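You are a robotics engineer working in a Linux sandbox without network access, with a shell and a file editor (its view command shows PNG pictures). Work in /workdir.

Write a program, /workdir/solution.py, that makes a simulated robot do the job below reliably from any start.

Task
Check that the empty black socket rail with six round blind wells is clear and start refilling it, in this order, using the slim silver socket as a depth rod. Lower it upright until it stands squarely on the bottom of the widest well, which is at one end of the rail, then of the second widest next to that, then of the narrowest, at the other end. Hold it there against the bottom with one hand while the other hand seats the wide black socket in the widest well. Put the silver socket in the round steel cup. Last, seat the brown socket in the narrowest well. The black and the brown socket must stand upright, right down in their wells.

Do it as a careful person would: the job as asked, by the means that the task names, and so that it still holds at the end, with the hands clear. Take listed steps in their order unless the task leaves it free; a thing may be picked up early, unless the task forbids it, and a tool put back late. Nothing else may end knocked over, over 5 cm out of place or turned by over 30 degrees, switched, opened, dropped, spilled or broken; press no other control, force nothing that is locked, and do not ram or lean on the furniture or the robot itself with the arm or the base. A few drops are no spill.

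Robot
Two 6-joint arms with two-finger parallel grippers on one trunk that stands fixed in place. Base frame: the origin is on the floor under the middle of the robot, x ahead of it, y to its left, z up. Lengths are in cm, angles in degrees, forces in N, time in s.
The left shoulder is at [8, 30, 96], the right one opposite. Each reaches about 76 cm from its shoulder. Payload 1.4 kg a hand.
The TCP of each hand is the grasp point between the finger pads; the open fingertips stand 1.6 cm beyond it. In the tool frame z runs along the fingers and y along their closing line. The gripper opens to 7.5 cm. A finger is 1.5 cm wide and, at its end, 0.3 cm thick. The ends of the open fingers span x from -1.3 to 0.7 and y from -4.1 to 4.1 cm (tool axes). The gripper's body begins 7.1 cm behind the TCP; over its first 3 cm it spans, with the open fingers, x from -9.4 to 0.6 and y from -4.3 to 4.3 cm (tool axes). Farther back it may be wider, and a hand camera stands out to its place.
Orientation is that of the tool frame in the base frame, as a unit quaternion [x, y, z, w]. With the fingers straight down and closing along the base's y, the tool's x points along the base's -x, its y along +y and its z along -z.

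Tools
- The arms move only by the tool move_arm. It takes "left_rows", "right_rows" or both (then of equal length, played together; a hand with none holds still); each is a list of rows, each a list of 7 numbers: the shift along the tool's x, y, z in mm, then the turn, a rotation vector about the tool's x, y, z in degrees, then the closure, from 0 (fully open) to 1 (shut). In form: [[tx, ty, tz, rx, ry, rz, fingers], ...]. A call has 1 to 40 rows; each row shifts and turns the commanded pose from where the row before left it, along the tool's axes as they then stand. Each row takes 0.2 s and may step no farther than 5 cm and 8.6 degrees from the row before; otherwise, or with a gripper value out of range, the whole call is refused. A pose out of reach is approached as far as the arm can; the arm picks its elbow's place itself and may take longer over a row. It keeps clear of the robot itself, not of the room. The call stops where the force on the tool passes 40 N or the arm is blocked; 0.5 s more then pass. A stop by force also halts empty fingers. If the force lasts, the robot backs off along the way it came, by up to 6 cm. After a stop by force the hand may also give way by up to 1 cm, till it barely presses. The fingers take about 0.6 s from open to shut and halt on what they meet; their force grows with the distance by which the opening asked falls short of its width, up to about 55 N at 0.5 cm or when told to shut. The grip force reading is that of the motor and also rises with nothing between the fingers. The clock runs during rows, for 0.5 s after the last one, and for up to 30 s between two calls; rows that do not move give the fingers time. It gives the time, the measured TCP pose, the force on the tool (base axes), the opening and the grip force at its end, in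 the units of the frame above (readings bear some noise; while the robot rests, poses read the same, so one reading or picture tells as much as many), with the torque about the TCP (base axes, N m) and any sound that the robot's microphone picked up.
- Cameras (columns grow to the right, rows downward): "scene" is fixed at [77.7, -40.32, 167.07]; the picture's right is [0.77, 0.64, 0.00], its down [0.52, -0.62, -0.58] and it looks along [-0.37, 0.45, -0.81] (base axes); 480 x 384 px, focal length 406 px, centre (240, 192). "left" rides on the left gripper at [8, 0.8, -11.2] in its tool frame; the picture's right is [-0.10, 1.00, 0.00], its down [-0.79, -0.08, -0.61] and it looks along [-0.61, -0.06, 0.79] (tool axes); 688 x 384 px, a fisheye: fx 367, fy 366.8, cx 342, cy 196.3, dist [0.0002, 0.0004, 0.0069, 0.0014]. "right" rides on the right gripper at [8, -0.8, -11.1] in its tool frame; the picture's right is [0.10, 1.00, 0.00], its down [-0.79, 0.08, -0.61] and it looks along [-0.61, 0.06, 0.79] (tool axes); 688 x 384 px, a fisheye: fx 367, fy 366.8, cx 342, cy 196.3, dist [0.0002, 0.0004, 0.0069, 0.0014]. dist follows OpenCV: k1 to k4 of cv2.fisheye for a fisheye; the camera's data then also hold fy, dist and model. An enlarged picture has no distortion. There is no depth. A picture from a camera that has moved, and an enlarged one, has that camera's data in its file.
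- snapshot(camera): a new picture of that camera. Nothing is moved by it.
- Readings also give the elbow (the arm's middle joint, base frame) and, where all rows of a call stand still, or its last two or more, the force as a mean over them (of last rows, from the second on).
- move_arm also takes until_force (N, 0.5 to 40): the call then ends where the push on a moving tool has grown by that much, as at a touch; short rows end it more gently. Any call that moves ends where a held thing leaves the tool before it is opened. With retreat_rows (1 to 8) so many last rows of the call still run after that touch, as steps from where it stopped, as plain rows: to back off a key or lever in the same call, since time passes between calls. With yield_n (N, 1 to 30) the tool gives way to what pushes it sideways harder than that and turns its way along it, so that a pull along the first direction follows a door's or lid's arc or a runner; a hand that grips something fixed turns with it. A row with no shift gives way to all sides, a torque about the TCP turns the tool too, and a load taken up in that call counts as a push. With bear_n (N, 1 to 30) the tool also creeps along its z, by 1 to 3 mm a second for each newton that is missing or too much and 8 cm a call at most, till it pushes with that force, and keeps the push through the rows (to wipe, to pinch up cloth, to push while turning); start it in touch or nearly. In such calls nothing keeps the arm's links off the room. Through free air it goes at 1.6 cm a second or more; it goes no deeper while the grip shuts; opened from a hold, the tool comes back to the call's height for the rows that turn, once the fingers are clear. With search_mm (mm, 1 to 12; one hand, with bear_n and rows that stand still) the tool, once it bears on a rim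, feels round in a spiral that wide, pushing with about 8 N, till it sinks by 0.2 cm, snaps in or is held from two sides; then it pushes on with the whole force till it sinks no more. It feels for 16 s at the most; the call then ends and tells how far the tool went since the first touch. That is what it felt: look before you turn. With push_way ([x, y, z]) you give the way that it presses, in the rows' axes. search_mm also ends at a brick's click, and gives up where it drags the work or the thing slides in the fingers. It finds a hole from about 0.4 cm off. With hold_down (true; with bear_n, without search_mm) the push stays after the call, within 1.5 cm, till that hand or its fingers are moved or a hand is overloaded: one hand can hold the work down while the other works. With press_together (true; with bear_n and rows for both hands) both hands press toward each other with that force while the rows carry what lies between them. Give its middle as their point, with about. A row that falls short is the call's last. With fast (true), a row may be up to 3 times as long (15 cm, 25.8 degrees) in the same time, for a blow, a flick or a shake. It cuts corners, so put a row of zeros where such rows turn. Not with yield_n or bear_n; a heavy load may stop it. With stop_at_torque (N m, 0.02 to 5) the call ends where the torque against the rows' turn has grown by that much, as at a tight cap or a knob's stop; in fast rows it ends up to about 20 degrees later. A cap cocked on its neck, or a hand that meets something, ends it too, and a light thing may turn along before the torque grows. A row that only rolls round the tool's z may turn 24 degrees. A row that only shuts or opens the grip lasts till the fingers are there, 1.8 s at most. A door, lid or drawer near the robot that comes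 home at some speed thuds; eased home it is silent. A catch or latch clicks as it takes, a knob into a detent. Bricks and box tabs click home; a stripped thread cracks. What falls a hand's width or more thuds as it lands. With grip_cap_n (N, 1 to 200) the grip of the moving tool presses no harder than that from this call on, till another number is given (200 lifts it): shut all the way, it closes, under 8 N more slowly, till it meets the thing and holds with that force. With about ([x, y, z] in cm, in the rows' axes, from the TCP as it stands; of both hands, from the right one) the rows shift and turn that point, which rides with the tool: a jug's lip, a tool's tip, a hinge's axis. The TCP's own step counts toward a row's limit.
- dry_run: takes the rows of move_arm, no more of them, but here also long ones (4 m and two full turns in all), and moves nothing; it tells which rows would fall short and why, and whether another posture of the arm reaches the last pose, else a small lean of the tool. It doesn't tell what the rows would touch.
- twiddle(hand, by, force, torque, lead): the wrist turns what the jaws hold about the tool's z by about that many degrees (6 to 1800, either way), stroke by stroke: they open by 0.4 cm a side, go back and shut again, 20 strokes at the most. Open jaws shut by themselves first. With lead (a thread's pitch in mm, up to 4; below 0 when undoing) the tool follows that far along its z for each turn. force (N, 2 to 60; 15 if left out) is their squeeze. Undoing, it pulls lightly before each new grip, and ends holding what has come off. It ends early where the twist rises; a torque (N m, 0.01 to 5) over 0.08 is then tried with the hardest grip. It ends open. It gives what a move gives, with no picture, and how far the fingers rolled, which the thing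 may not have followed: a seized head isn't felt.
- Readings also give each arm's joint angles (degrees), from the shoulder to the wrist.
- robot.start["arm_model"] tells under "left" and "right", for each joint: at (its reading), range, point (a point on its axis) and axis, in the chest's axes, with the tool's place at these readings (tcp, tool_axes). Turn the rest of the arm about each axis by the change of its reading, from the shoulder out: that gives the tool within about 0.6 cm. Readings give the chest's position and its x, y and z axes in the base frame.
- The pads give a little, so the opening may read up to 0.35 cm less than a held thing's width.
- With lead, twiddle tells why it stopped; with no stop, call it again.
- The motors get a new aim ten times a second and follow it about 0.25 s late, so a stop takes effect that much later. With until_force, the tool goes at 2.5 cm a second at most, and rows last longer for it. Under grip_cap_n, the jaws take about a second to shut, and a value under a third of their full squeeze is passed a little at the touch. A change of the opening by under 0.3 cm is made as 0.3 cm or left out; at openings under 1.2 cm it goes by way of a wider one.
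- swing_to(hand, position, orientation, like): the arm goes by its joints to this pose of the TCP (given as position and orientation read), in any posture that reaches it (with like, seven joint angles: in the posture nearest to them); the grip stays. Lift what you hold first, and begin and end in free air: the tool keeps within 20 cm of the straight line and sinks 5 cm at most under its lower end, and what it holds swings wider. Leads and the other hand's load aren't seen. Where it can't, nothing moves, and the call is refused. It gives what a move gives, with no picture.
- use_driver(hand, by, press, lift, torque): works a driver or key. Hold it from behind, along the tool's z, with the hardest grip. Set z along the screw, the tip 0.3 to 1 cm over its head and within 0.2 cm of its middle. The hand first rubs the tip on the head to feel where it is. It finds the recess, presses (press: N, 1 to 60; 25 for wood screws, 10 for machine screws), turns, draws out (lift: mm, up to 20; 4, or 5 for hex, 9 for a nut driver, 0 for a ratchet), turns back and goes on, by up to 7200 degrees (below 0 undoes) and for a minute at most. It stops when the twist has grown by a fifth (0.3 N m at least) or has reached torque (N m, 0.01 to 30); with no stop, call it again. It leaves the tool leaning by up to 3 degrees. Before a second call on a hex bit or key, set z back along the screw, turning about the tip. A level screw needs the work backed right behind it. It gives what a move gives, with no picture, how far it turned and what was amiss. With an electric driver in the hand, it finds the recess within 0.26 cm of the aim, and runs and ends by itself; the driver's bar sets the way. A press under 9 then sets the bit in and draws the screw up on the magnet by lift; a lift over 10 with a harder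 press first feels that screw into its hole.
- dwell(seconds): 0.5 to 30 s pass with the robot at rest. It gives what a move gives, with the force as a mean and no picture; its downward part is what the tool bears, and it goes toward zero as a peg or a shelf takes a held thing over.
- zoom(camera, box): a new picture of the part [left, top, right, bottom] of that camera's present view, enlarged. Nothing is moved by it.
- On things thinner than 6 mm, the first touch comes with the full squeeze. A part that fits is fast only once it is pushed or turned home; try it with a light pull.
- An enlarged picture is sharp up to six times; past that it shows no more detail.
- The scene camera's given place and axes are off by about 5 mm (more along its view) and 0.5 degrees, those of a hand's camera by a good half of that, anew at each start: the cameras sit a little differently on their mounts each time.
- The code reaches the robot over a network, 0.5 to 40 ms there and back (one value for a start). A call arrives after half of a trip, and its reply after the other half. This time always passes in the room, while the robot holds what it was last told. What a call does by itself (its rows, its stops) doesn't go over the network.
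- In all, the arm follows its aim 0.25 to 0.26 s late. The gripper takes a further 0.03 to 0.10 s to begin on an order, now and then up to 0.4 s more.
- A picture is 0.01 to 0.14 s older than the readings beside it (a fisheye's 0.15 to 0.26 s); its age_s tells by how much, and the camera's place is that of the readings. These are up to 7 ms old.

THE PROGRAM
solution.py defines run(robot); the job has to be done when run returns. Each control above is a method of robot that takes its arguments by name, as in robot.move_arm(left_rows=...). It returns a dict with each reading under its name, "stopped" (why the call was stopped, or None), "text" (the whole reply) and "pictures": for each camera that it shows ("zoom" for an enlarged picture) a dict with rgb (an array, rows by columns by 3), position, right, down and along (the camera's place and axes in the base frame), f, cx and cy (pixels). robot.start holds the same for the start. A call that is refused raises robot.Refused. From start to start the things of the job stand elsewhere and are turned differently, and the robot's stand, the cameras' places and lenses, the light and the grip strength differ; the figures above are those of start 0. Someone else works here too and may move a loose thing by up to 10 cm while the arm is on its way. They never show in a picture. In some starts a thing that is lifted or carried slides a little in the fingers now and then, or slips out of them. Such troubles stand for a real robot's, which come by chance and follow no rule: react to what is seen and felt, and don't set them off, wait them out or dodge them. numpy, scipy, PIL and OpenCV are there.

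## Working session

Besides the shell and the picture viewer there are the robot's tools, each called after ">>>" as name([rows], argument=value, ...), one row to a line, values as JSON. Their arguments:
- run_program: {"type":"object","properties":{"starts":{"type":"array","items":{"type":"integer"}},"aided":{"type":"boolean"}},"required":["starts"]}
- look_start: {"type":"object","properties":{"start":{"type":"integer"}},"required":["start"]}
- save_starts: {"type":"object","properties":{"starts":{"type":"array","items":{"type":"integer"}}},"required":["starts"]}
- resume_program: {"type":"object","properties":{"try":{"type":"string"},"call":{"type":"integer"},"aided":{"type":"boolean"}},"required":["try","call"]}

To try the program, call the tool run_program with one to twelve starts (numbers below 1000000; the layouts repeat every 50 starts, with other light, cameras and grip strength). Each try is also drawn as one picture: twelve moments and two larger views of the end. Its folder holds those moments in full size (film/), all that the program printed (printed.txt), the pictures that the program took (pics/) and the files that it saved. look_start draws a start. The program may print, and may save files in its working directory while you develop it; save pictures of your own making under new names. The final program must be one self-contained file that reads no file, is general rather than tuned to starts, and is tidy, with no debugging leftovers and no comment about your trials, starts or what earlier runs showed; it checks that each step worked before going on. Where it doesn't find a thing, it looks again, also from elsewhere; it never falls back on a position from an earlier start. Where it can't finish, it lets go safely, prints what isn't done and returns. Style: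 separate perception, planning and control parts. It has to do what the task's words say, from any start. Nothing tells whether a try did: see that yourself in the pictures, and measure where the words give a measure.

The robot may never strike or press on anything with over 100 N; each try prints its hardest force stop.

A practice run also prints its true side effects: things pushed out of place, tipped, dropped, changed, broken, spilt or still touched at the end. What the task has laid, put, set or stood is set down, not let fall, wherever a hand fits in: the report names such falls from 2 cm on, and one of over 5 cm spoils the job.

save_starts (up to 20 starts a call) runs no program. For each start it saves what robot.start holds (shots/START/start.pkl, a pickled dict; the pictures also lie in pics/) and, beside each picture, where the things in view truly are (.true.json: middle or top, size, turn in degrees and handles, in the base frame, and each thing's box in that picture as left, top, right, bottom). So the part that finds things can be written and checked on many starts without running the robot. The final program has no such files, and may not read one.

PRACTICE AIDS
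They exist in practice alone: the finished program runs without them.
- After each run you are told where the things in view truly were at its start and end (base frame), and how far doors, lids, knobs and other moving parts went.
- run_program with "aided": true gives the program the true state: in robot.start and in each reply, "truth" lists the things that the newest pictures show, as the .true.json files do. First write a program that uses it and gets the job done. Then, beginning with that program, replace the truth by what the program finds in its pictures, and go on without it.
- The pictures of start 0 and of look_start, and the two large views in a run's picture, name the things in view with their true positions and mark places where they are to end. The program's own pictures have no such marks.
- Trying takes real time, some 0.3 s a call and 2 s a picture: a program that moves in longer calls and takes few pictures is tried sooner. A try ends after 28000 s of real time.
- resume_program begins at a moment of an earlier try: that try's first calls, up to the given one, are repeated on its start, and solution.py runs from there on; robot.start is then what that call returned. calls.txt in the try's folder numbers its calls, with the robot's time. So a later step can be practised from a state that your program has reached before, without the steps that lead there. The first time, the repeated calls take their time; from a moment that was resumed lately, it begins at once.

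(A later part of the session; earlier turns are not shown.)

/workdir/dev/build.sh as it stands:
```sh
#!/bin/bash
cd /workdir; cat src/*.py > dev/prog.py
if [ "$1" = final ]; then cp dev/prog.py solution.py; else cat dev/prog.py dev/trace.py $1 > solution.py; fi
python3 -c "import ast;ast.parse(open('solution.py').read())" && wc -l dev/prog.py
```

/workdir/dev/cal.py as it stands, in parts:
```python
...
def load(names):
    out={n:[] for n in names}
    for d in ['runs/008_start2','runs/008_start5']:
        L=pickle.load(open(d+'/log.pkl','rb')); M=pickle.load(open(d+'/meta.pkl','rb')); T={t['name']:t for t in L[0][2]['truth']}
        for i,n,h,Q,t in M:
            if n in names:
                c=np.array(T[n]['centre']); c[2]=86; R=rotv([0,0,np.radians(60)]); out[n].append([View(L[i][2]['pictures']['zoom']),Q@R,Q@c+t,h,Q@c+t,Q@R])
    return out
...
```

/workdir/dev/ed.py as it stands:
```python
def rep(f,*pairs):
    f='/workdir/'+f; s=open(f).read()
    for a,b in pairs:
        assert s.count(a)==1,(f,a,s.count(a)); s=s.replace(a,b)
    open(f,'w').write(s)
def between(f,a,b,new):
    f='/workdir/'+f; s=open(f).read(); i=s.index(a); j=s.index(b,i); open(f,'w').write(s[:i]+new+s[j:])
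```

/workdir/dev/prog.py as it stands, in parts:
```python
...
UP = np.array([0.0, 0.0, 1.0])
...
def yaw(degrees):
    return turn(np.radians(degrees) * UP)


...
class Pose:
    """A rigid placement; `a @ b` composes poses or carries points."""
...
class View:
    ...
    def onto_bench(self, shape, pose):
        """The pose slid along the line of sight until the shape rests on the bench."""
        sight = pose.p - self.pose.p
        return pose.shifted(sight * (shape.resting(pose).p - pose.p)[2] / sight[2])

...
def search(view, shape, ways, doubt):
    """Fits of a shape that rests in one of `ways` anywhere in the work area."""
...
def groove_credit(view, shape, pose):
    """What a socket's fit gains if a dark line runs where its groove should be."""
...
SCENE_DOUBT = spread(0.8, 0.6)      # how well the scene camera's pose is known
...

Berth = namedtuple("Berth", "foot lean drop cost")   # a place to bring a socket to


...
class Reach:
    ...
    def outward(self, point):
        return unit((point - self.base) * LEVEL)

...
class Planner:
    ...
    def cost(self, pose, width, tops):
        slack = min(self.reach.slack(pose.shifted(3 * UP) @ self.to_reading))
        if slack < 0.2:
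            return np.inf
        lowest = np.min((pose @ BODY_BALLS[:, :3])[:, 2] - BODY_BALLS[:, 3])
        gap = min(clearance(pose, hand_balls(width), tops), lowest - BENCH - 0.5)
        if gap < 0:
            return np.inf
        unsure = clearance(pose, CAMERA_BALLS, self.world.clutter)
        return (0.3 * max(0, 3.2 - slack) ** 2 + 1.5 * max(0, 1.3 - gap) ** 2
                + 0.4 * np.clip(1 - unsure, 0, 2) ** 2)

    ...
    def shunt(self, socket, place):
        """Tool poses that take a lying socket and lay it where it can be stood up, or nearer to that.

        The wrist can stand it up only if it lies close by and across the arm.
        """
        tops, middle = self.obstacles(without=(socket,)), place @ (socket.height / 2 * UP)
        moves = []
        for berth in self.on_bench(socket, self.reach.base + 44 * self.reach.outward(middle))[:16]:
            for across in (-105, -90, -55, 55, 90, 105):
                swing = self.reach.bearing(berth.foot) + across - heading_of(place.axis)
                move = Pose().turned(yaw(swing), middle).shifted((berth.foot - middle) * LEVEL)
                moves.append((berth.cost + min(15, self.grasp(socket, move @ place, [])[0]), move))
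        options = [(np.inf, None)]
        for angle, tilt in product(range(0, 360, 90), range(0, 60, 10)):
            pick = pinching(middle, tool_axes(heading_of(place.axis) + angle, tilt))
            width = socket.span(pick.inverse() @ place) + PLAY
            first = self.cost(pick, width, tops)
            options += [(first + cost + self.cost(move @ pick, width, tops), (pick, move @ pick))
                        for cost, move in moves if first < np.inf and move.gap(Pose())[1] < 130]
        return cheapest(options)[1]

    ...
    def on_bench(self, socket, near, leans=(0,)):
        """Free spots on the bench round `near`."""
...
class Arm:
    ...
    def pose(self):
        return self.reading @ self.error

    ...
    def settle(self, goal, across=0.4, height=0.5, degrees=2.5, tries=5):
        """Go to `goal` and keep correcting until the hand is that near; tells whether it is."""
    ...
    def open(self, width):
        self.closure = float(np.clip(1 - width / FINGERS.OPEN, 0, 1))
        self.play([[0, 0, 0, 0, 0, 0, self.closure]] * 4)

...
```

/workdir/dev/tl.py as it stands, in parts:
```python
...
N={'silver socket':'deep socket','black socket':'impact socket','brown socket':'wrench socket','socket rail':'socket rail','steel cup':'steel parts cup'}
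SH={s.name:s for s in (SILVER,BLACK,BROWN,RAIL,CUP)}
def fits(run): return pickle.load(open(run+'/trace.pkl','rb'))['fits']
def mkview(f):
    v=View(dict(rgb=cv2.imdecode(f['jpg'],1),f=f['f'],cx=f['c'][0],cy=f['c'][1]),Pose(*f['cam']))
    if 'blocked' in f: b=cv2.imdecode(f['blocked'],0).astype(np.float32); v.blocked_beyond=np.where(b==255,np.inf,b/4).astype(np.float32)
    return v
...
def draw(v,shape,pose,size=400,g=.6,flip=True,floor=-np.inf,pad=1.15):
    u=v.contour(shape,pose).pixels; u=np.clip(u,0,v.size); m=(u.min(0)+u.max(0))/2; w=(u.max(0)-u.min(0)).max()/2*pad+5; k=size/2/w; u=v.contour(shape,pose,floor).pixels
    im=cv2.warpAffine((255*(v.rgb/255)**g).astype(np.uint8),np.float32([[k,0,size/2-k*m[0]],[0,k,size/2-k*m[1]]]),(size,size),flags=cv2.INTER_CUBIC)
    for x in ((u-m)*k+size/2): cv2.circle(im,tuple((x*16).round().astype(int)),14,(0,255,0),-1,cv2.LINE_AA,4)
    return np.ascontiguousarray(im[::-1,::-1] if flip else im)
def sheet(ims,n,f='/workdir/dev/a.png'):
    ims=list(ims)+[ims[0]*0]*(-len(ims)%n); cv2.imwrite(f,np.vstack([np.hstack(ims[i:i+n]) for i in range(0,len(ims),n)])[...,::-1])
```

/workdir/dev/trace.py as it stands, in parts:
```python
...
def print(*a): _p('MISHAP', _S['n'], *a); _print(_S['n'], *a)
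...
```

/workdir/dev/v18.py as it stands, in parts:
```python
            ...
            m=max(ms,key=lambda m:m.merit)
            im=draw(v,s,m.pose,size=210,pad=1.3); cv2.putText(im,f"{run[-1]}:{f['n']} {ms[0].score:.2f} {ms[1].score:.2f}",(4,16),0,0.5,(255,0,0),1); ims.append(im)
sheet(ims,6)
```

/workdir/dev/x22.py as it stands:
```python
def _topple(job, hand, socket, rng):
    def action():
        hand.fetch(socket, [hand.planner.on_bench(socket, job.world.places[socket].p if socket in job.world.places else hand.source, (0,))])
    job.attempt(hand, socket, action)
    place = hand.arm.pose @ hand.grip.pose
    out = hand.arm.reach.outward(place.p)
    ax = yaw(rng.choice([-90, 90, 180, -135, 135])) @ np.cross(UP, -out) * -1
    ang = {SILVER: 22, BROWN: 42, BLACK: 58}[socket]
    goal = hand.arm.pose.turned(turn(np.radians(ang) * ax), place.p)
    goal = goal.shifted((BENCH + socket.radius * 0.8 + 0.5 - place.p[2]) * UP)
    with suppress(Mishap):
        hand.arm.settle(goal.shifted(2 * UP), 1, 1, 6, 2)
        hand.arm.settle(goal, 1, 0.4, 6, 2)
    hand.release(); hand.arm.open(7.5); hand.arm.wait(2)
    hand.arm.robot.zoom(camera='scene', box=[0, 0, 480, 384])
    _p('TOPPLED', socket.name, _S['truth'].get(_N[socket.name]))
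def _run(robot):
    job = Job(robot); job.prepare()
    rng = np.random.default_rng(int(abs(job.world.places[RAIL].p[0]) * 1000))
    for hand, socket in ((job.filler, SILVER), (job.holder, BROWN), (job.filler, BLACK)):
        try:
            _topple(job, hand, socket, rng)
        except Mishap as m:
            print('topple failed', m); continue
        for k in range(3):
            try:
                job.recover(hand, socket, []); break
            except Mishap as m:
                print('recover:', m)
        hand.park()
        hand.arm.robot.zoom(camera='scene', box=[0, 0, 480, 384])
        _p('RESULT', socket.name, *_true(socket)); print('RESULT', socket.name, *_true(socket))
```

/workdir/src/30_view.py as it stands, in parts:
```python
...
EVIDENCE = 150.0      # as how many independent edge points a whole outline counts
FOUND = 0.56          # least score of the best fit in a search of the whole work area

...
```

View /workdir/dev/a.png

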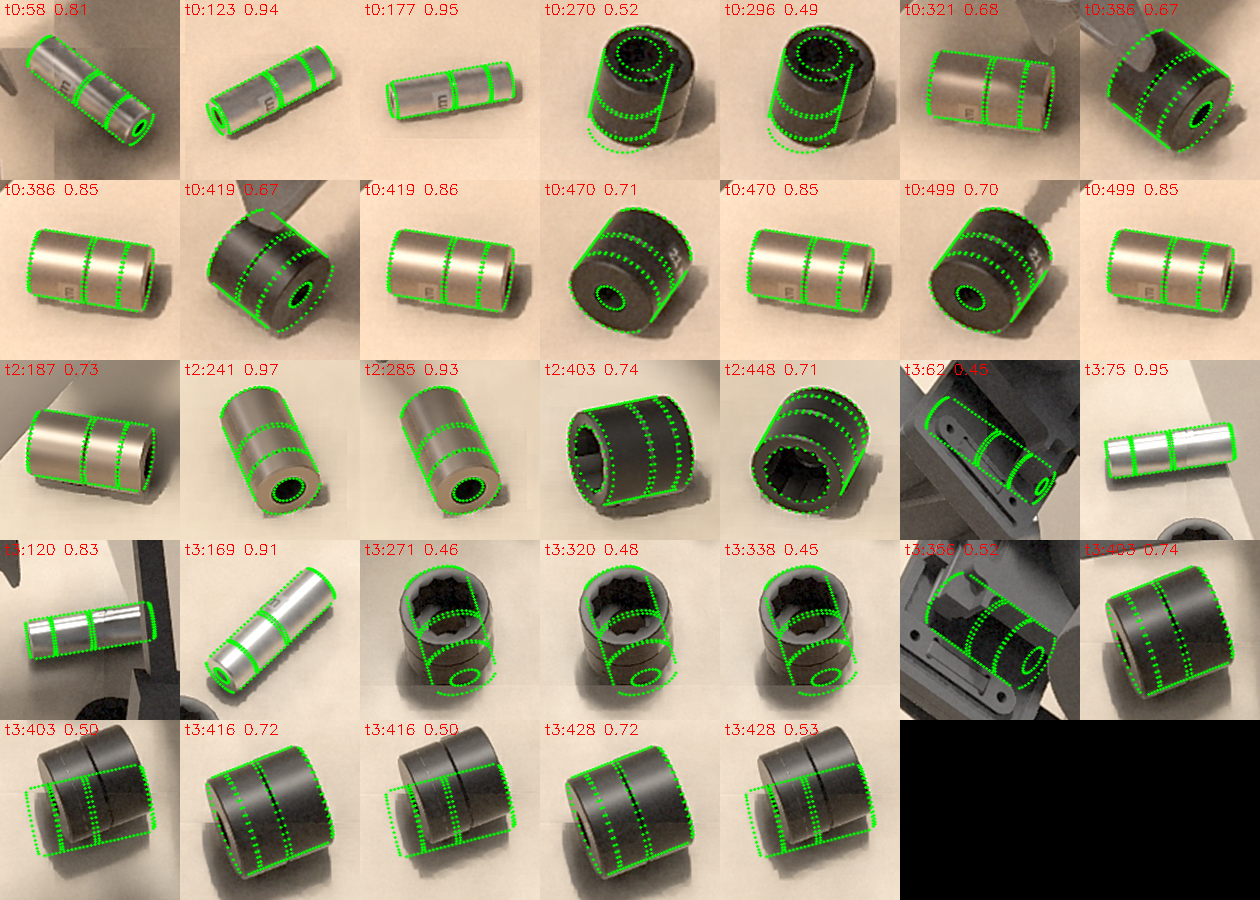

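```bash
cd /workdir && python3 - <<'E'
import sys; sys.path.insert(0,'dev')
from ed import *
rep('src/50_plan.py',
('''        return (0.3 * max(0, 3.2 - slack) ** 2 + 1.5 * max(0, 1.3 - gap) ** 2
                + 0.4 * np.clip(1 - unsure, 0, 2) ** 2)''',
'''        astray = abs((pose @ self.reach.wrist)[1]) - max(LANE, abs(pose.p[1]) + 2)
        return (0.3 * max(0, 3.2 - slack) ** 2 + 1.5 * max(0, 1.3 - gap) ** 2
                + 0.4 * np.clip(1 - unsure, 0, 2) ** 2 + 0.5 * max(0, astray) ** 2)'''),
('''
Berth = namedtuple(''','''LANE = 24.0                             # beyond this |y| tall things may stand in a wrist's way

Berth = namedtuple('''),
('''        for berth in self.on_bench(socket, self.reach.base + 44 * self.reach.outward(middle))[:16]:''',
'''        for berth in self.on_bench(socket, self.reach.base + 44 * self.reach.outward(middle * (1, 0.4, 1)))[:16]:'''))
E
dev/build.sh; cat dev/t_lying.py | head -40; cat > dev/t_first.py <<'E'
from tl import *
import prog, multiprocessing as mp
cv2.setNumThreads(1)
def one(run):
    f=[f for f in fits(run) if f['kind']=='survey'][0]; v=mkview(f); out=[]
    for s in SH.values():
        ms=sorted([(m.score+groove_credit(v,s,m.pose),m.merit+groove_credit(v,s,m.pose),m) for m in search(v,s,s.ways,SCENE_DOUBT) if m.share>.5],key=lambda x:-x[1]); m=ms[0][2]
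        e=np.linalg.norm((v.onto_bench(s,m.pose).p-f['truth'][N[s.name]]['centre'])[:2])
        nx=[x[0] for x in ms if np.linalg.norm(x[2].pose.p-m.pose.p)>3.5]
        out.append((s.name,ms[0][0],e,nx[0] if nx else 0,run))
    return out
if __name__=='__main__':
    with mp.Pool(2) as p: res=sum(p.map(one,sys.argv[1:]),[])
    for n in SH:
        r=[x for x in res if x[0]==n]; print(n,len(r),np.percentile([x[1] for x in r],(0,10,50)),'err',round(max(x[2] for x in r),1),'next',np.percentile([x[3] for x in r],(50,90,100)),min(r,key=lambda x:x[1])[4])
E
export OMP_NUM_THREADS=1 OPENBLAS_NUM_THREADS=1; time python3 dev/t_first.py runs/017* runs/018* runs/019* runs/020*
```

```text
1555 dev/prog.py
import sys,pickle,time; sys.path.insert(0,'dev'); from prog import *; from lay import layout; from kin import Kin
np.set_printoptions(suppress=True,precision=1,linewidth=170)
N={SILVER:'deep socket',BLACK:'impact socket',BROWN:'wrench socket',RAIL:'socket rail',CUP:'steel parts cup'}
rng=np.random.default_rng(0); tally={}
for s in eval(sys.argv[1]):
    st=pickle.load(open(f'shots/{s}/start.pkl','rb')); T=layout(s); out=[]
    for side,sock in (('left',SILVER),('right',SILVER),('left',BLACK),('right',BROWN)):
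        w=World()
        for k,n in N.items(): w.put(k,Pose([*T[n]['centre'][:2],86],yaw(60)))
        w.front=min(p.p[0] for p in w.places.values())
        P=Planner(Reach(st,side),w,Pose(),Pose([29,-30 if side=='left' else 30,103],tool_axes(0,25)))
        while True:
            place=sock.fallen[rng.integers(24)].shifted(w.places[sock].p+np.r_[rng.normal(2,3),rng.normal(0,3),0])
            if np.linalg.norm(((place@sock.corners)[:,None]-w.tops([sock]))[...,:2],axis=2).min()>.3 and place.p[0]>w.front-1: break
        t0=time.time(); o=f'{side[0]} {sock.name[:3]} r{np.linalg.norm((place.p-P.reach.base)[:2]):.0f} d{(heading_of(place.axis)-P.reach.bearing(place.p)+180)%360-180:.0f}'; res='FAIL'
        for i in range(4):
            c,g=P.grasp(sock,place,[P.on_bench(sock,place.p,(0,-5,-10))])
            if c<8: o+=f' up{c:.1f}'; res=i; break
            poses=P.shunt(sock,place)
            if not poses: o+=' NONE'; break
            a,b=poses; place=b@a.inverse()@place; o+=f' [t{degrees_between(a.axis,-UP):.0f} r{np.linalg.norm((place.p-P.reach.base)[:2]):.0f} d{(heading_of(place.axis)-P.reach.bearing(place.p)+180)%360-180:.0f}]'
        out.append(o); tally[res]=tally.get(res,0)+1
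    print(s,' | '.join(out),f'{time.time()-t0:.1f}s')
print(tally)multiprocessing.pool.RemoteTraceback: 
"""
Traceback (most recent call last):
  File "/workdir/dev/t_first.py", line 5, in one
    f=[f for f in fits(run) if f['kind']=='survey'][0]; v=mkview(f); out=[]
      ~~~~~~~~~~~~~~~~~~~~~~~~~~~~~~~~~~~~~~~~~~~~~^^^
IndexError: list index out of range
"""

The above exception was the direct cause of the following exception:

Traceback (most recent call last):
  File "/workdir/dev/t_first.py", line 13, in <module>
    with mp.Pool(2) as p: res=sum(p.map(one,sys.argv[1:]),[])
                                  ~~~~~^^^^^^^^^^^^^^^^^^
IndexError: list index out of range

real	6m12.239s
user	11m7.525s
sys	0m2.165s
```

```bash
cd /workdir && export OMP_NUM_THREADS=1 OPENBLAS_NUM_THREADS=1; time python3 dev/t_lying.py "range(0,20)" | tail -12 | cut -c1-200
```

```text
9 l sil r56 d-134 [t40 r49 d-108] up0.9 | r sil r43 d-76 [t30 r46 d-108] up2.2 | l bla r41 d-44 [t10 r44 d-107] up0.8 | r bro r52 d28 [t30 r39 d93] up2.9 1.4s
10 l sil r48 d-3 [t30 r48 d-57] [t20 r49 d-108] up2.4 | r sil r62 d-147 [t40 r48 d-108] up1.1 | l bla r48 d109 [t40 r46 d107] up3.5 | r bro r53 d-24 [t50 r50 d-107] up0.9 0.7s
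11 l sil r57 d-29 [t40 r48 d-57] [t20 r50 d-108] up0.7 | r sil r50 d43 [t30 r50 d108] up0.7 | l bla r46 d99 up3.7 | r bro r46 d4 [t10 r45 d107] up0.9 1.1s
12 l sil r49 d-136 [t20 r45 d-108] up0.7 | r sil r59 d-150 [t40 r47 d108] up0.7 | l bla r38 d-14 [t10 r47 d107] up1.3 | r bro r48 d31 [t30 r45 d107] up0.7 1.4s
13 l sil r51 d-176 [t30 r47 d-108] up0.7 | r sil r40 d-168 [t10 r45 d108] up0.7 | l bla r37 d25 [t10 r44 d107] up0.7 | r bro r34 d-76 [t10 r45 d-107] up0.7 1.6s
14 l sil r58 d-160 [t40 r50 d-108] up0.8 | r sil r55 d-163 [t40 r49 d108] up0.7 | l bla r65 d-35 NONE | r bro r59 d2 [t40 r49 d-57] [t20 r50 d-107] up1.6 1.5s
15 l sil r52 d80 [t30 r49 d108] up0.8 | r sil r66 d151 [t50 r50 d108] up1.0 | l bla r42 d-101 up0.8 | r bro r45 d165 [t30 r47 d107] up0.9 1.3s
16 l sil r49 d-136 [t20 r45 d-108] up0.7 | r sil r52 d59 [t30 r49 d108] up0.7 | l bla r36 d47 [t20 r48 d107] up1.4 | r bro r59 d-129 [t40 r46 d-107] up0.7 1.2s
17 l sil r64 d-118 [t50 r50 d-108] up0.9 | r sil r47 d39 [t30 r50 d108] up1.0 | l bla r69 d-160 NONE | r bro r49 d169 [t40 r50 d107] up1.0 1.2s
18 l sil r46 d-80 [t10 r45 d-108] up0.7 | r sil r58 d-146 [t30 r49 d108] up1.0 | l bla r58 d-141 [t40 r46 d107] up2.3 | r bro r44 d-74 [t10 r45 d-107] up1.0 1.3s
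19 l sil r58 d74 [t40 r50 d108] up1.0 | r sil r55 d50 [t40 r51 d108] up1.2 | l bla r69 d-109 NONE | r bro r46 d-129 [t20 r46 d107] up0.8 1.2s
{1: 67, 0: 7, 2: 3, 'FAIL': 3}
real	1m26.687s
user	1m25.612s
sys	0m0.120s
```

```bash
cd /workdir && cp dev/prog.py /tmp/prog_a.py && export OMP_NUM_THREADS=1 OPENBLAS_NUM_THREADS=1; time python3 dev/t_first.py $(for r in runs/019* runs/020* runs/018*; do python3 - <<E
import pickle
print('$r' if any(f['kind']=='survey' for f in pickle.load(open('$r/trace.pkl','rb'))['fits']) else '')
E
done)
python3 - <<'E'
import sys; sys.path.insert(0,'dev')
from ed import *
rep('dev/x22.py',("    ax = yaw(rng.choice([-90, 90, 180, -135, 135])) @ np.cross(UP, -out) * -1\n","    ax = yaw(rng.choice([-90, 90, 180, -135, 135] if place.p[0] > 47 else [-60, 60, -40, 40])) @ np.cross(UP, out)\n"),
("for k in range(3):","for k in range(2):"))
E
dev/build.sh dev/x22.py
```

```text
silver socket 30 [0.429 0.824 0.911] err 16.4 next [0.437 0.485 0.496] runs/018_start18
black socket 30 [0.489 0.631 0.748] err 38.5 next [0.412 0.476 0.526] runs/019_start21
brown socket 30 [0.663 0.728 0.847] err 1.6 next [0.462 0.513 0.562] runs/020_start35
socket rail 30 [0.754 0.789 0.842] err 1.8 next [0.293 0.402 0.533] runs/018_start3
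steel cup 30 [0.639 0.666 0.721] err 1.9 next [0.234 0.281 0.314] runs/019_start28
1555 dev/prog.py
real	5m6.366s
user	9m19.192s
sys	0m3.915s
```

```bash
cd /workdir && grep -m8 -E "find (silver)" runs/018_start18/trace.txt | head -3 | cut -c1-140;  grep -m3 -E "find (black)" runs/019_start21/trace.txt | cut -c1-140; sed -i 's/^FOUND = 0.56 /FOUND = 0.57 /' src/30_view.py; dev/build.sh dev/x22.py
```

```text
   18 find silver socket None true [40.4  7.6 88.5] sc 0.42 sh 1.00 next 0.36
   21 find silver socket [41.95  6.55 86.  ] true [40.4  7.6 88.5] sc 0.70 sh 1.00 next 0.31
   17 find black socket None true [52.3 13.1 87.5] sc 0.48 sh 1.00 next 0.35
   20 find black socket [53.03 13.83 86.  ] true [52.3 13.1 87.5] sc 0.79 sh 1.00 next 0.27
  192 find black socket [48.72 22.88 86.  ] true [48.9 22.4 87.5] sc 0.60 sh 1.00 next 0.36
1555 dev/prog.py
```

>>> run_program(starts=[0,3,9,12], aided=true)

```text
start 0: the program ran to its end; ended at 919 s after 558 calls; force stops 0; side effects: none; picture: runs/023_start0/film.png
truly, at the start (base frame, cm): deep socket middle [46.3, 3.2, 88.5], turned -65.0 degrees; 21 mm well of the 14 to 21 mm rail top [62.0, 6.9, 86.4], turned -120.0 degrees; 19 mm well of the 14 to 21 mm rail top [60.2, 3.8, 86.4], turned -120.0 degrees; 14 mm well of the 14 to 21 mm rail top [53.8, -7.3, 86.4], turned -120.0 degrees; impact socket middle [52.3, 23.8, 87.5], turned 153.0 degrees; steel parts cup middle [68.9, -20.3, 88.5], turned 89.0 degrees; wrench socket middle [43.5, -3.1, 88.0], turned 81.0 degrees; angle iron middle [39.5, -36.3, 87.5], turned -90.0 degrees; box of staples middle [41.5, 36.0, 87.7], turned -80.0 degrees; wire wheel eye shield middle [43.4, 44.5, 107.3], turned to -0.0 degrees (shut 0.0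, open 70.0); wire wheel middle [53.0, 44.5, 98.5], turned to 0.0 degrees (shut 0.0, open 360.0); tape measure middle [53.9, -46.8, 89.5], turned -50.0 degrees; grinder switch middle [46.1, 56.0, 89.6], turned to -0.0 degrees (shut 0.0, open 50.0); socket rail middle [58.0, 0.0, 87.1], turned -120.0 degrees; grinding wheel eye shield middle [43.4, 67.5, 107.3], turned to -0.0 degrees (shut 0.0, open 70.0); grinding wheel middle [53.0, 67.5, 98.5], turned to 0.0 degrees (shut 0.0, open 360.0)
truly, at the end (base frame, cm): deep socket middle [47.4, 3.2, 88.5], turned -85.0 degrees; 21 mm well of the 14 to 21 mm rail top [62.0, 6.9, 86.4], turned -120.0 degrees; 19 mm well of the 14 to 21 mm rail top [60.2, 3.8, 86.4], turned -120.0 degrees; 14 mm well of the 14 to 21 mm rail top [53.8, -7.3, 86.4], turned -120.0 degrees; impact socket middle [48.0, 11.2, 87.5], turned -79.0 degrees; steel parts cup middle [68.9, -20.3, 88.5], turned 89.0 degrees; wrench socket middle [46.9, -5.7, 88.0], turned 45.0 degrees; angle iron middle [39.5, -36.3, 87.5], turned -90.0 degrees; box of staples middle [41.5, 36.0, 87.7], turned -80.0 degrees; wire wheel eye shield middle [43.4, 44.5, 107.3], turned to -0.0 degrees (shut 0.0, open 70.0); wire wheel middle [53.0, 44.5, 98.5], turned to 0.0 degrees (shut 0.0, open 360.0); tape measure middle [53.9, -46.8, 89.5], turned -50.0 degrees; grinder switch middle [46.1, 56.0, 89.6], turned to -0.0 degrees (shut 0.0, open 50.0); grinding wheel eye shield middle [43.4, 67.5, 107.3], turned to -0.0 degrees (shut 0.0, open 70.0); socket rail middle [58.0, 0.0, 87.1], turned -120.0 degrees
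truly, parts that move: wire wheel eye shield turns from 0 (shut) to 70 (open) degrees: -0 at the start, -0 to -0 on the way, -0 at the end; wire wheel turns from 0 (shut) to 360 (open) degrees: 0 at the start, 0 to 0 on the way, 0 at the end; grinder switch turns from 0 (shut) to 50 (open) degrees: -0 at the start, -0 to -0 on the way, -0 at the end; grinding wheel eye shield turns from 0 (shut) to 70 (open) degrees: -0 at the start, -0 to -0 on the way, -0 at the end; grinding wheel turns from 0 (shut) to 360 (open) degrees: 0 at the start, 0 to 0 on the way, 0 at the end
189 RESULT silver socket [47.4  3.2 88.5] 0
377 RESULT brown socket [46.9 -5.7 88. ] 0
558 RESULT black socket [48.  11.2 87.5] 0

start 3: the program ran to its end; ended at 845 s after 433 calls; force stops 0; side effects: chest rail s21 on the floor; picture: runs/023_start3/film.png
truly, at the start (base frame, cm): deep socket middle [41.9, -1.5, 88.5], turned 161.0 degrees; 21 mm well of the 14 to 21 mm rail top [62.0, 1.9, 86.4], turned -120.0 degrees; 19 mm well of the 14 to 21 mm rail top [60.2, -1.2, 86.4], turned -120.0 degrees; 14 mm well of the 14 to 21 mm rail top [53.8, -12.3, 86.4], turned -120.0 degrees; impact socket middle [39.1, 3.1, 87.5], turned -121.0 degrees; steel parts cup middle [54.6, -34.6, 88.5], turned 76.0 degrees; wrench socket middle [55.4, -22.2, 88.0], turned -141.0 degrees; box of staples middle [41.5, 31.0, 87.7], turned -80.0 degrees; angle iron middle [39.5, -41.3, 87.5], turned -90.0 degrees; grinder switch middle [46.1, 51.0, 89.6], turned to -0.0 degrees (shut 0.0, open 50.0); wire wheel middle [53.0, 39.5, 98.5], turned to 0.0 degrees (shut 0.0, open 360.0); tape measure middle [53.9, -51.8, 89.5], turned -50.0 degrees; socket rail middle [58.0, -5.0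, 87.1], turned -120.0 degrees; grinding wheel middle [53.0, 62.5, 98.5], turned to 0.0 degrees (shut 0.0, open 360.0)
truly, at the end (base frame, cm): deep socket middle [44.3, 9.3, 86.7], turned 138.0 degrees; 21 mm well of the 14 to 21 mm rail top [62.0, 1.9, 86.4], turned -120.0 degrees; 19 mm well of the 14 to 21 mm rail top [60.2, -1.2, 86.4], turned -120.0 degrees; 14 mm well of the 14 to 21 mm rail top [53.8, -12.3, 86.4], turned -120.0 degrees; impact socket middle [88.6, -72.2, 1.5], turned -178.0 degrees; steel parts cup middle [54.6, -34.6, 88.5], turned 76.0 degrees; wrench socket middle [55.4, -22.4, 88.0], turned -140.0 degrees; angle iron middle [39.5, -41.3, 87.5], turned -90.0 degrees; wire wheel eye shield middle [43.4, 39.5, 107.3], turned to -0.0 degrees (shut 0.0, open 70.0); grinder switch middle [46.1, 51.0, 89.6], turned to -0.0 degrees (shut 0.0, open 50.0); box of staples middle [41.5, 31.0, 87.7], turned -80.0 degrees; wire wheel middle [53.0, 39.5, 98.5], turned to 0.0 degrees (shut 0.0, open 360.0); tape measure middle [53.9, -51.8, 89.5], turned -50.0 degrees; grinding wheel middle [53.0, 62.5, 98.5], turned to 0.0 degrees (shut 0.0, open 360.0); socket rail middle [58.0, -5.0, 87.1], turned -120.0 degrees
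truly, parts that move: grinder switch turns from 0 (shut) to 50 (open) degrees: -0 at the start, -0 to -0 on the way, -0 at the end; wire wheel turns from 0 (shut) to 360 (open) degrees: 0 at the start, 0 to 0 on the way, 0 at the end; grinding wheel turns from 0 (shut) to 360 (open) degrees: 0 at the start, 0 to 0 on the way, 0 at the end; wire wheel eye shield turns from 0 (shut) to 70 (open) degrees: -0 at the start, -0 to -0 on the way, -0 at the end
131 recover: the silver socket is not in the left hand
164 recover: the silver socket is not in the left hand
168 RESULT silver socket [44.3  9.3 86.7] 90
216 RESULT brown socket [ 55.4 -22.4  88. ] 0
217 Mishap: the silver socket is not in the left hand.
274 Mishap: not to be seen: black socket.
328 Mishap: not to be seen: black socket.
343 Mishap: the left hand has no way to take the black socket.
388 Mishap: not to be seen: black socket.
433 Mishap: not to be seen: black socket.
433 topple failed not to be seen: black socket

start 9: the program ran to its end; ended at 746 s after 412 calls; force stops 0; side effects: none; picture: runs/023_start9/film.png
truly, at the start (base frame, cm): deep socket middle [39.6, -8.8, 88.5], turned 4.0 degrees; 21 mm well of the 14 to 21 mm rail top [57.0, 6.9, 86.4], turned -120.0 degrees; 19 mm well of the 14 to 21 mm rail top [55.2, 3.8, 86.4], turned -120.0 degrees; 14 mm well of the 14 to 21 mm rail top [48.8, -7.3, 86.4], turned -120.0 degrees; impact socket middle [42.3, 4.8, 87.5], turned 59.0 degrees; steel parts cup middle [46.8, -25.2, 88.5], turned 78.0 degrees; wrench socket middle [57.2, -15.6, 88.0], turned -119.0 degrees; angle iron middle [34.5, -36.3, 87.5], turned -90.0 degrees; box of staples middle [36.5, 36.0, 87.7], turned -80.0 degrees; tape measure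 middle [48.9, -46.8, 89.5], turned -50.0 degrees; wire wheel middle [48.0, 44.5, 98.5], turned to 0.0 degrees (shut 0.0, open 360.0); grinder switch middle [41.1, 56.0, 89.6], turned to -0.0 degrees (shut 0.0, open 50.0); socket rail middle [53.0, 0.0, 87.1], turned -120.0 degrees
truly, at the end (base frame, cm): deep socket middle [40.5, -3.8, 86.7], turned -82.0 degrees; 21 mm well of the 14 to 21 mm rail top [57.0, 6.9, 86.4], turned -120.0 degrees; 19 mm well of the 14 to 21 mm rail top [55.2, 3.8, 86.4], turned -120.0 degrees; 14 mm well of the 14 to 21 mm rail top [48.8, -7.3, 86.4], turned -120.0 degrees; impact socket middle [36.7, 10.1, 87.5], turned 65.0 degrees; steel parts cup middle [46.8, -25.2, 88.5], turned 78.0 degrees; wrench socket middle [45.7, -0.1, 87.1], turned 64.0 degrees; box of staples middle [36.5, 36.0, 87.7], turned -80.0 degrees; angle iron middle [34.5, -36.3, 87.5], turned -90.0 degrees; wire wheel middle [48.0, 44.5, 98.5], turned to 0.0 degrees (shut 0.0, open 360.0); tape measure middle [48.9, -46.8, 89.5], turned -50.0 degrees; grinder switch middle [41.1, 56.0, 89.6], turned to -0.0 degrees (shut 0.0, open 50.0); socket rail middle [53.0, 0.0, 87.1], turned -120.0 degrees
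truly, parts that move: wire wheel turns from 0 (shut) to 360 (open) degrees: 0 at the start, 0 to 0 on the way, 0 at the end; grinder switch turns from 0 (shut) to 50 (open) degrees: -0 at the start, -0 to -0 on the way, -0 at the end
144 recover: the left arm stopped: stopped in row 12 (left hand): the held thing left the tool; the commanded pose is now the measured one
166 RESULT silver socket [40.4 -3.9 86.7] 90
208 recover: the brown socket is not where it was
358 recover: not to be seen: brown socket
360 RESULT brown socket [45.7 -0.1 87.1] 90
395 recover: the left hand can't get where it should
399 recover: the left hand can't get where it should
412 RESULT black socket [36.7 10.1 87.5] 0

start 12: the program ran to its end; ended at 673 s after 394 calls; force stops 2, the hardest at 43 N; side effects: angle iron was pushed out of place; picture: runs/023_start12/film.png
truly, at the start (base frame, cm): deep socket middle [40.6, 5.9, 88.5], turned 15.0 degrees; 21 mm well of the 14 to 21 mm rail top [62.0, 16.9, 86.4], turned -120.0 degrees; 19 mm well of the 14 to 21 mm rail top [60.2, 13.8, 86.4], turned -120.0 degrees; 14 mm well of the 14 to 21 mm rail top [53.8, 2.7, 86.4], turned -120.0 degrees; impact socket middle [40.2, 17.6, 87.5], turned -78.0 degrees; steel parts cup middle [63.3, -23.0, 88.5], turned 92.0 degrees; wrench socket middle [51.2, -18.0, 88.0], turned 108.0 degrees; angle iron middle [39.5, -26.3, 87.5], turned -90.0 degrees; box of staples middle [41.5, 46.0, 87.7], turned -80.0 degrees; tape measure middle [53.9, -36.8, 89.5], turned -50.0 degrees; socket rail middle [58.0, 10.0, 87.1], turned -120.0 degrees; wire wheel middle [53.0, 54.5, 98.5], turned to 0.0 degrees (shut 0.0, open 360.0); wire wheel eye shield middle [43.4,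 54.5, 107.3], turned to -0.0 degrees (shut 0.0, open 70.0); bench grinder cord middle [80.1, 46.2, 90.0]
truly, at the end (base frame, cm): deep socket middle [43.0, 9.8, 86.7], turned -44.0 degrees; 21 mm well of the 14 to 21 mm rail top [62.0, 16.9, 86.4], turned -120.0 degrees; 19 mm well of the 14 to 21 mm rail top [60.2, 13.8, 86.4], turned -120.0 degrees; 14 mm well of the 14 to 21 mm rail top [53.8, 2.7, 86.4], turned -120.0 degrees; impact socket middle [42.4, 17.0, 87.5], turned -46.0 degrees; steel parts cup middle [63.3, -23.0, 88.5], turned 92.0 degrees; wrench socket middle [46.1, -9.3, 87.1], turned 41.0 degrees; angle iron middle [42.5, -26.4, 87.8], turned -88.0 degrees; box of staples middle [41.5, 46.0, 87.7], turned -80.0 degrees; wire wheel eye shield middle [43.4, 54.5, 107.3], turned to -0.0 degrees (shut 0.0, open 70.0); tape measure middle [53.9, -36.8, 89.5], turned -50.0 degrees; wire wheel middle [53.0, 54.5, 98.5], turned to 0.0 degrees (shut 0.0, open 360.0); socket rail middle [58.0, 10.0, 87.1], turned -120.0 degrees
truly, parts that move: wire wheel turns from 0 (shut) to 360 (open) degrees: 0 at the start, 0 to 0 on the way, 0 at the end; wire wheel eye shield turns from 0 (shut) to 70 (open) degrees: -0 at the start, -0 to -0 on the way, -0 at the end
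131 recover: the left arm stopped: stopped in row 5 (left hand): the held thing left the tool; the commanded pose is now the measured one
198 recover: the silver socket is not where it was
202 RESULT silver socket [43.   9.8 86.7] 90
310 recover: the right arm stopped: stopped in row 3 (right hand): the force on the tool passed its limit at 40 N (the readings are from after the stop); the commanded pose is now the measured one
343 recover: the right arm stopped: stopped in row 2 (right hand): the force on the tool passed its limit at 43 N (the readings are from after the stop); the commanded pose is now the measured one
348 RESULT brown socket [46.1 -9.3 87.1] 90
380 recover: the left hand can't get where it should
384 recover: the left hand can't get where it should
394 RESULT black socket [42.4 17.  87.5] 90
```

```bash
cd /workdir && cat > dev/ly.sh <<'E'
#!/bin/bash
for r in "$@"; do echo == $r; grep -E "TOPPLED|find (black|brown|silver).* 90 |shunt|plan.*cost|MISHAP|END|FAIL|!!|settle.*(False|EXC)" $r/trace.txt | sed -E "s/array//g; s/  +/ /g; s/ rel .*//; s/'name.*'centre'//; s/'size': \[[^]]*\], //; s/, 'foot.*//; s/ socket//; s/; the comm.*//; s/ sh 1.00//; s/\(\(?\[ ?/[/g; s/\]\)+/]/g; s/ d \[0.*FAIL/ FAIL/; s/ t=[0-9.]+//" | uniq | cut -c1-125; done
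E
bash dev/ly.sh runs/023_start3 | head -40; bash dev/ly.sh runs/023_start9 runs/023_start12 | grep -v "find"
```

```text
== runs/023_start3
 plan silver [41.91 -1.62 86. ] cost 0.35 tilt 24 slant -0 bite 2.1
 35 END pick left silver [42. -1.5 90.8] 1
TOPPLED silver {: [41.4, -4.0, 86.7], 'yaw': 162.0, 'tilt': 90
 55 find silver [41.41, -4.03, 86.77], [-0.31, -0.95, 0. ] true [41.4 -4. 86.7] 90 162.0 sc 0.65 next 0.51
 shunt [41.11, -3.93, 87.96], [44.59, 9.91, 87.96], 'turn 25 tilt 20')
 76 END pick left silver [41.5 -4. 89.1] 90
 99 END let_down left silver [44.3 9.3 86.7] 90
 114 find silver [44.37, 9.25, 86.77], [-0.68, -0.74, -0. ] true [44.3 9.3 86.7] 90 138.0 sc 0.76 next 0.61
 plan silver [46.06 11.09 86.77] cost 1.75 tilt 33 slant 78 bite 3.9
131 END pick left silver [44.3 9.3 86.7] 90
MISHAP 131 recover: the silver is not in the left hand
 147 find silver [44.37, 9.25, 86.77], [-0.68, -0.74, -0. ] true [44.3 9.3 86.7] 90 138.0 sc 0.71 next 0.59
 plan silver [46.06 11.1 86.77] cost 1.74 tilt 33 slant 78 bite 3.9
164 END pick left silver [44.3 9.3 86.7] 90
MISHAP 164 recover: the silver is not in the left hand
MISHAP 168 RESULT silver [44.3 9.3 86.7] 90
 plan brown [ 55.18 -22.42 86. ] cost 0.30 tilt 24 slant 0 bite 1.9
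190 END pick right brown [ 55.3 -22.2 90. ] 1
TOPPLED brown {: [55.4, -22.4, 88.0], 'yaw': -140.0, 'tilt': 0
MISHAP 216 RESULT brown [ 55.4 -22.4 88. ] 0
217 END stand left silver [44.3 9.3 86.7] 90
MISHAP 217 Mishap: the silver is not in the left hand.
 232 find silver None true [44.3 9.3 86.7] 90 138.0 sc 0.42 next 0.34
 !! 234 None 20.79]
 238 find black None true [ 88.6 -72.2 1.5] 90 -178.0 sc 0.31 next 0.29
 241 find black None true [ 88.6 -72.2 1.5] 90 -178.0 sc 0.54 sh 0.87 next 0.37
 244 find black None true [ 88.6 -72.2 1.5] 90 -178.0 sc 0.33 next 0.32
 247 find black None true [ 88.6 -72.2 1.5] 90 -178.0 sc 0.26 next 0.30
 250 find black None true [ 88.6 -72.2 1.5] 90 -178.0 sc 0.32 next 0.27
 262 find black None true [ 88.6 -72.2 1.5] 90 -178.0 sc 0.39 next 0.38
 262 find silver None true [44.3 9.3 86.7] 90 138.0 sc 0.43 next 0.28
 274 find black None true [ 88.6 -72.2 1.5] 90 -178.0 sc 0.39 next 0.37
 274 find silver None true [44.3 9.3 86.7] 90 138.0 sc 0.43 next 0.27
MISHAP 274 Mishap: not to be seen: black.
 286 find black None true [ 88.6 -72.2 1.5] 90 -178.0 sc 0.39 next 0.37
 286 find silver None true [44.3 9.3 86.7] 90 138.0 sc 0.41 next 0.32
 289 find black None true [ 88.6 -72.2 1.5] 90 -178.0 sc 0.36 next 0.71
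 292 find black None true [ 88.6 -72.2 1.5] 90 -178.0 sc 0.29 next 0.24
 295 find black None true [ 88.6 -72.2 1.5] 90 -178.0 sc 0.38 next 0.36
== runs/023_start9
 plan silver [40.46 -9.07 86. ] cost 0.86 tilt 33 slant -0 bite 2.1
 plan silver [40.46 -9.07 86. ] cost 0.85 tilt 33 slant -0 bite 2.1
 36 END pick left silver [39.7 -8.9 90.8] 0
TOPPLED silver {: [40.3, -12.2, 86.7], 'yaw': 6.0, 'tilt': 90
 shunt [40.49, -12.45, 87.86], [42.85, -3.43, 87.86], 'turn 64 tilt 40')
 74 END pick left silver [ 40.3 -12. 88.9] 90
 94 END let_down left silver [43.4 -4.1 86.7] 90
 plan silver [46.2 -2.86 86.77] cost 1.62 tilt 42 slant 78 bite 3.7
 plan silver [46.2 -2.86 86.77] cost 1.25 tilt 42 slant 78 bite 3.7
 128 settle l 5 calls False [-0.01 0.06 -0.34] 0.9
 134 settle l 5 calls False [ 0.07 0.13 -0.35] 0.9
141 END pick left silver [43.4 -3.8 88.4] 90
 !! 144 stopped in row 12 (left hand): the held thing left the tool
 144 settle l 1 calls EXC [-2.88 -1.6 -3.68] 107.3
144 END stand left silver [40.4 -3.9 86.7] 90
MISHAP 144 recover: the left arm stopped: stopped in row 12 (left hand): the held thing left the tool
MISHAP 166 RESULT silver [40.4 -3.9 86.7] 90
 plan brown [ 58.07 -15.47 86. ] cost 0.48 tilt 30 slant -0 bite 1.9
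 plan brown [ 58.07 -15.47 86. ] cost 0.32 tilt 24 slant -0 bite 1.9
188 END pick right brown [ 57.2 -15.6 90.2] 0
TOPPLED brown {: [56.9, -13.6, 87.5], 'yaw': -151.0, 'tilt': 76
 shunt [54.94, -14.81, 88.24], [45.24, -13.29, 88.24], 'turn 66 tilt 30')
 208 sight r brown sc 0.34 ppc 28 tipz 96.23 FAIL
208 END pick right silver [40.4 -3.9 86.7] 90
MISHAP 208 recover: the brown is not where it was
 shunt [57.29, -13.76, 88.24], [42.36, -14.46, 88.24], 'turn 19 tilt 30')
243 END pick right brown [ 57. -13.8 89.6] 90
257 END let_down right brown [ 42.2 -14.6 87.1] 90
 shunt [42.88, -14.89, 88.31], [42.61, -3.14, 88.31], 'turn 17 tilt 20')
290 END pick right brown [ 42.2 -14.6 88.9] 90
306 END let_down right brown [42.4 -2.8 88.4] 112
MISHAP 358 recover: not to be seen: brown
MISHAP 360 RESULT brown [45.7 -0.1 87.1] 90
 plan black [42.95 4.56 86. ] cost 0.67 tilt 24 slant -0 bite 1.9
383 END pick left black [42.1 4.8 89.3] 1
 385 settle l 2 calls False [ 4.98 -4.11 1.41] 18.6
 387 settle l 2 calls False [ 5.33 -4.57 -0.32] 16.6
TOPPLED black {: [36.7, 10.1, 87.5], 'yaw': 65.0, 'tilt': 0
 395 settle l 3 calls EXC [ 0.12 -0.33 3.11] 0.3
MISHAP 395 recover: the left hand can't get where it should
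 399 settle l 3 calls EXC [ 0.11 -0.33 2.13] 0.8
MISHAP 399 recover: the left hand can't get where it should
 404 settle l 5 calls False [ 0.15 -0.24 1.16] 0.9
 409 settle l 5 calls False [ 0.19 -0.3 0.68] 1.6
MISHAP 412 RESULT black [36.7 10.1 87.5] 0
== runs/023_start12
 plan silver [40.25 4.96 86. ] cost 0.42 tilt 24 slant -0 bite 2.1
 36 END pick left silver [40.7 5.9 90.6] 1
TOPPLED silver {: [40.7, 2.4, 86.7], 'yaw': -159.0, 'tilt': 90
 shunt [40.11, 1.28, 87.96], [42.26, 1.63, 87.96], 'turn 73 tilt 20')
 78 END pick left silver [40.6 2.5 88.8] 90
 95 END let_down left silver [43.4 1. 86.7] 90
 plan silver [45.2 1.41 86.77] cost 0.81 tilt 42 slant 76 bite 3.7
130 END pick left silver [43.3 0.9 88.9] 89
 !! 131 stopped in row 5 (left hand): the held thing left the tool
 131 settle l 1 calls EXC [-0.1 -0.03 0.04] 0.2
MISHAP 131 recover: the left arm stopped: stopped in row 5 (left hand): the held thing left the tool
 shunt [42.76, -3.13, 87.96], [42.42, 1.82, 87.96], 'turn 21 tilt 20')
168 END pick left silver [43.5 -2.4 89. ] 90
176 END let_down left silver [43.1 2.2 86.7] 90
 plan silver [44.83 2.74 86.77] cost 0.72 tilt 42 slant 77 bite 3.7
 198 sight l silver sc 0.07 ppc 66 tipz 92.16 FAIL
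198 END pick left silver [43. 9.8 86.7] 90
MISHAP 198 recover: the silver is not where it was
MISHAP 202 RESULT silver [43. 9.8 86.7] 90
 plan brown [ 51. -18.73 86. ] cost 0.00 tilt 24 slant 0 bite 1.9
220 END pick right brown [ 51.4 -17.9 90.4] 0
 223 settle r 2 calls False [-0.09 -0.02 -0.5 ] 0.5
TOPPLED brown {: [48.8, -19.6, 87.1], 'yaw': 122.0, 'tilt': 90
 shunt [48.32, -20.65, 88.31], [44.98, -9.7 , 88.31], 'turn 80 tilt 20')
266 END pick right brown [ 48.8 -19.6 89.2] 89
281 END let_down right brown [46. -9.5 87.1] 90
 plan brown [ 47.1 -11.81 87.15] cost 1.11 tilt 42 slant -76 bite 2.7
 !! 310 stopped in row 3 (right hand): the force on the tool passed its limit at 40 N (the readings are from after the stop)
 310 settle r 4 calls EXC [-1.87 -0.05 -0.66] 4.2
310 END pick right silver [43. 9.8 86.7] 90
MISHAP 310 recover: the right arm stopped: stopped in row 3 (right hand): the force on the tool passed its limit at 40 N (the
 plan brown [ 47.24 -11.62 87.15] cost 1.15 tilt 42 slant -76 bite 2.7
 340 settle r 5 calls False [ 0.02 0.07 -1.8 ] 2.9
 !! 343 stopped in row 2 (right hand): the force on the tool passed its limit at 43 N (the readings are from after the stop)
 343 settle r 2 calls EXC [-0.85 0.61 -4.16] 6.2
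343 END pick right silver [43. 9.8 86.7] 90
MISHAP 343 recover: the right arm stopped: stopped in row 2 (right hand): the force on the tool passed its limit at 43 N (the
MISHAP 348 RESULT brown [46.1 -9.3 87.1] 90
 plan black [39.78 16.62 86. ] cost 0.30 tilt 24 slant 0 bite 1.9
369 END pick left black [40.2 17.7 89.6] 0
 372 settle l 2 calls False [ 0.05 0.34 -0.88] 2.5
TOPPLED black {: [40.8, 18.1, 88.0], 'yaw': -63.0, 'tilt': 69
 380 settle l 3 calls EXC [0.08 0.04 2.19] 0.5
MISHAP 380 recover: the left hand can't get where it should
 384 settle l 3 calls EXC [ 0.29 -0.27 2.16] 1.9
MISHAP 384 recover: the left hand can't get where it should
 389 settle l 5 calls False [ 0.43 -0.03 0.72] 1.4
MISHAP 394 RESULT black [42.4 17. 87.5] 90
```

```bash
cd /workdir && cat > dev/v14.py <<'E'
from tl import *
ims=[]
for run,lo,hi in (('runs/023_start3',115,131),('runs/023_start9',112,141),('runs/023_start12',112,131)):
    for f in [f for f in fits(run) if lo<=f['n']<=hi and f['kind'] in('sight','grip')][-6:]:
        im=draw(mkview(f),SH[f['shape']],Pose(*f['pose']),size=220,pad=1.3)
        cv2.putText(im,f"{run[-1]}:{f['n']}",(4,16),0,0.55,(255,0,0),1); ims.append(im)
sheet(ims,6)
E
python3 dev/v14.py; grep -E "^ +1(1[5-9]|2[0-9]|3[01]) " runs/023_start3/trace.txt | cut -c1-170; sed -n '/^217 END/,/^ *238/p' runs/023_start3/trace.txt | grep -v find | cut -c1-200;  python3 - <<'E'
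import pickle
for n,name,kw,o in pickle.load(open('/workdir/runs/023_start3/trace.pkl','rb'))['moves']:
    if 127<=n<=133 or 160<=n<=169 or 217<=n<=236: print(n,name,o['left_position'],o['left_grip_width'],o['left_grasp_force'])
E
```

```text
  116 sight l silver sc 0.53 sh 1.00 ppc  33 tipz 96.43 d [-0.    0.67  0.33] [-1.2  1.1  1.1] err [ 0.64  0.32 -0.06] [-0.7 -0.5  2.6] 
  120 sight l silver sc 0.59 sh 1.00 ppc  66 tipz 92.60 d [-0.12 -0.15  0.26] [ 0.7 -0.6  0.2] err [0.53 0.15 0.22] [-0.6  0.4  2.4] 
  123 sight l silver sc 0.55 sh 1.00 ppc  81 tipz 89.76 d [ 0.08 -0.01 -0.02] [ 0.4 -0.4 -0.6] err [0.62 0.13 0.19] [-0.9  1.   2.9] 
  126 sight l silver sc 0.65 sh 1.00 ppc  87 tipz 88.18 d [ 0.02 -0.05  0.02] [ 0.4 -0.3  0.5] err [0.64 0.09 0.22] [-0.6  1.5  2.4] 
  129 sight l silver sc 0.69 sh 1.00 ppc  93 tipz 87.24 d [ 0.03 -0.02 -0.  ] [ 0.2 -0.2  0. ] err [0.67 0.07 0.21] [-0.6  1.7  2.4] 
  130 sight l silver sc 0.67 sh 1.00 ppc 100 tipz 87.23 d [-0.   -0.   -0.01] [ 0. -0.  0.] err [0.66 0.07 0.2 ] [-0.6  1.8  2.4] 
217 END stand left t=377.6 silver socket [44.3  9.3 86.7] 90 rel [ 5.53 19.01 -1.8 ] silver [ 5.53 19.01 -1.8 ] 90 EXC
MISHAP 217 Mishap: the silver socket is not in the left hand.
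  !! 234 None 20.79]
left joints allow a turn about the tool's z of: [120.0, -120.0]
chest position: [-0.0, -0.0, 95.99]
chest axes: [[1.0, 0.0, 0.0], [0.0, 1.0, 0.0], [0.0, 0.0, 1.0]]
heard: thud, thud, thud, thud
127 move_arm [42.47, 7.83, 88.31] 3.9 0.2
128 move_arm [42.42, 7.86, 87.97] 3.9 0.0
131 move_arm [42.38, 7.86, 87.95] 2.53 55.1
132 dwell [42.38, 7.86, 87.95] 2.53 54.4
133 move_arm [42.37, 7.92, 87.8] 2.74 0.0
161 move_arm [42.45, 7.94, 87.83] 3.94 0.1
162 move_arm [42.56, 8.06, 87.81] 3.94 0.1
164 move_arm [42.55, 8.14, 87.77] 2.51 54.6
165 move_arm [42.37, 8.39, 89.41] 2.51 55.1
166 move_arm [42.5, 8.13, 90.76] 2.51 55.2
167 move_arm [29.53, 29.26, 104.13] 2.51 55.2
169 move_arm [29.52, 29.26, 104.12] 2.5 55.1
217 move_arm [44.73, 12.14, 93.08] 2.45 55.1
218 dwell [44.73, 12.13, 93.09] 2.45 55.0
219 move_arm [44.8, 12.04, 93.21] 3.13 32.0
220 move_arm [44.89, 12.1, 93.52] 3.13 32.3
221 move_arm [44.84, 12.02, 93.56] 3.13 31.9
233 move_arm [31.5, 8.93, 101.94] 3.12 31.1
234 move_arm [31.58, 8.89, 102.08] 7.5 0.0
236 move_arm [29.31, 4.17, 101.13] 7.5 0.1
```

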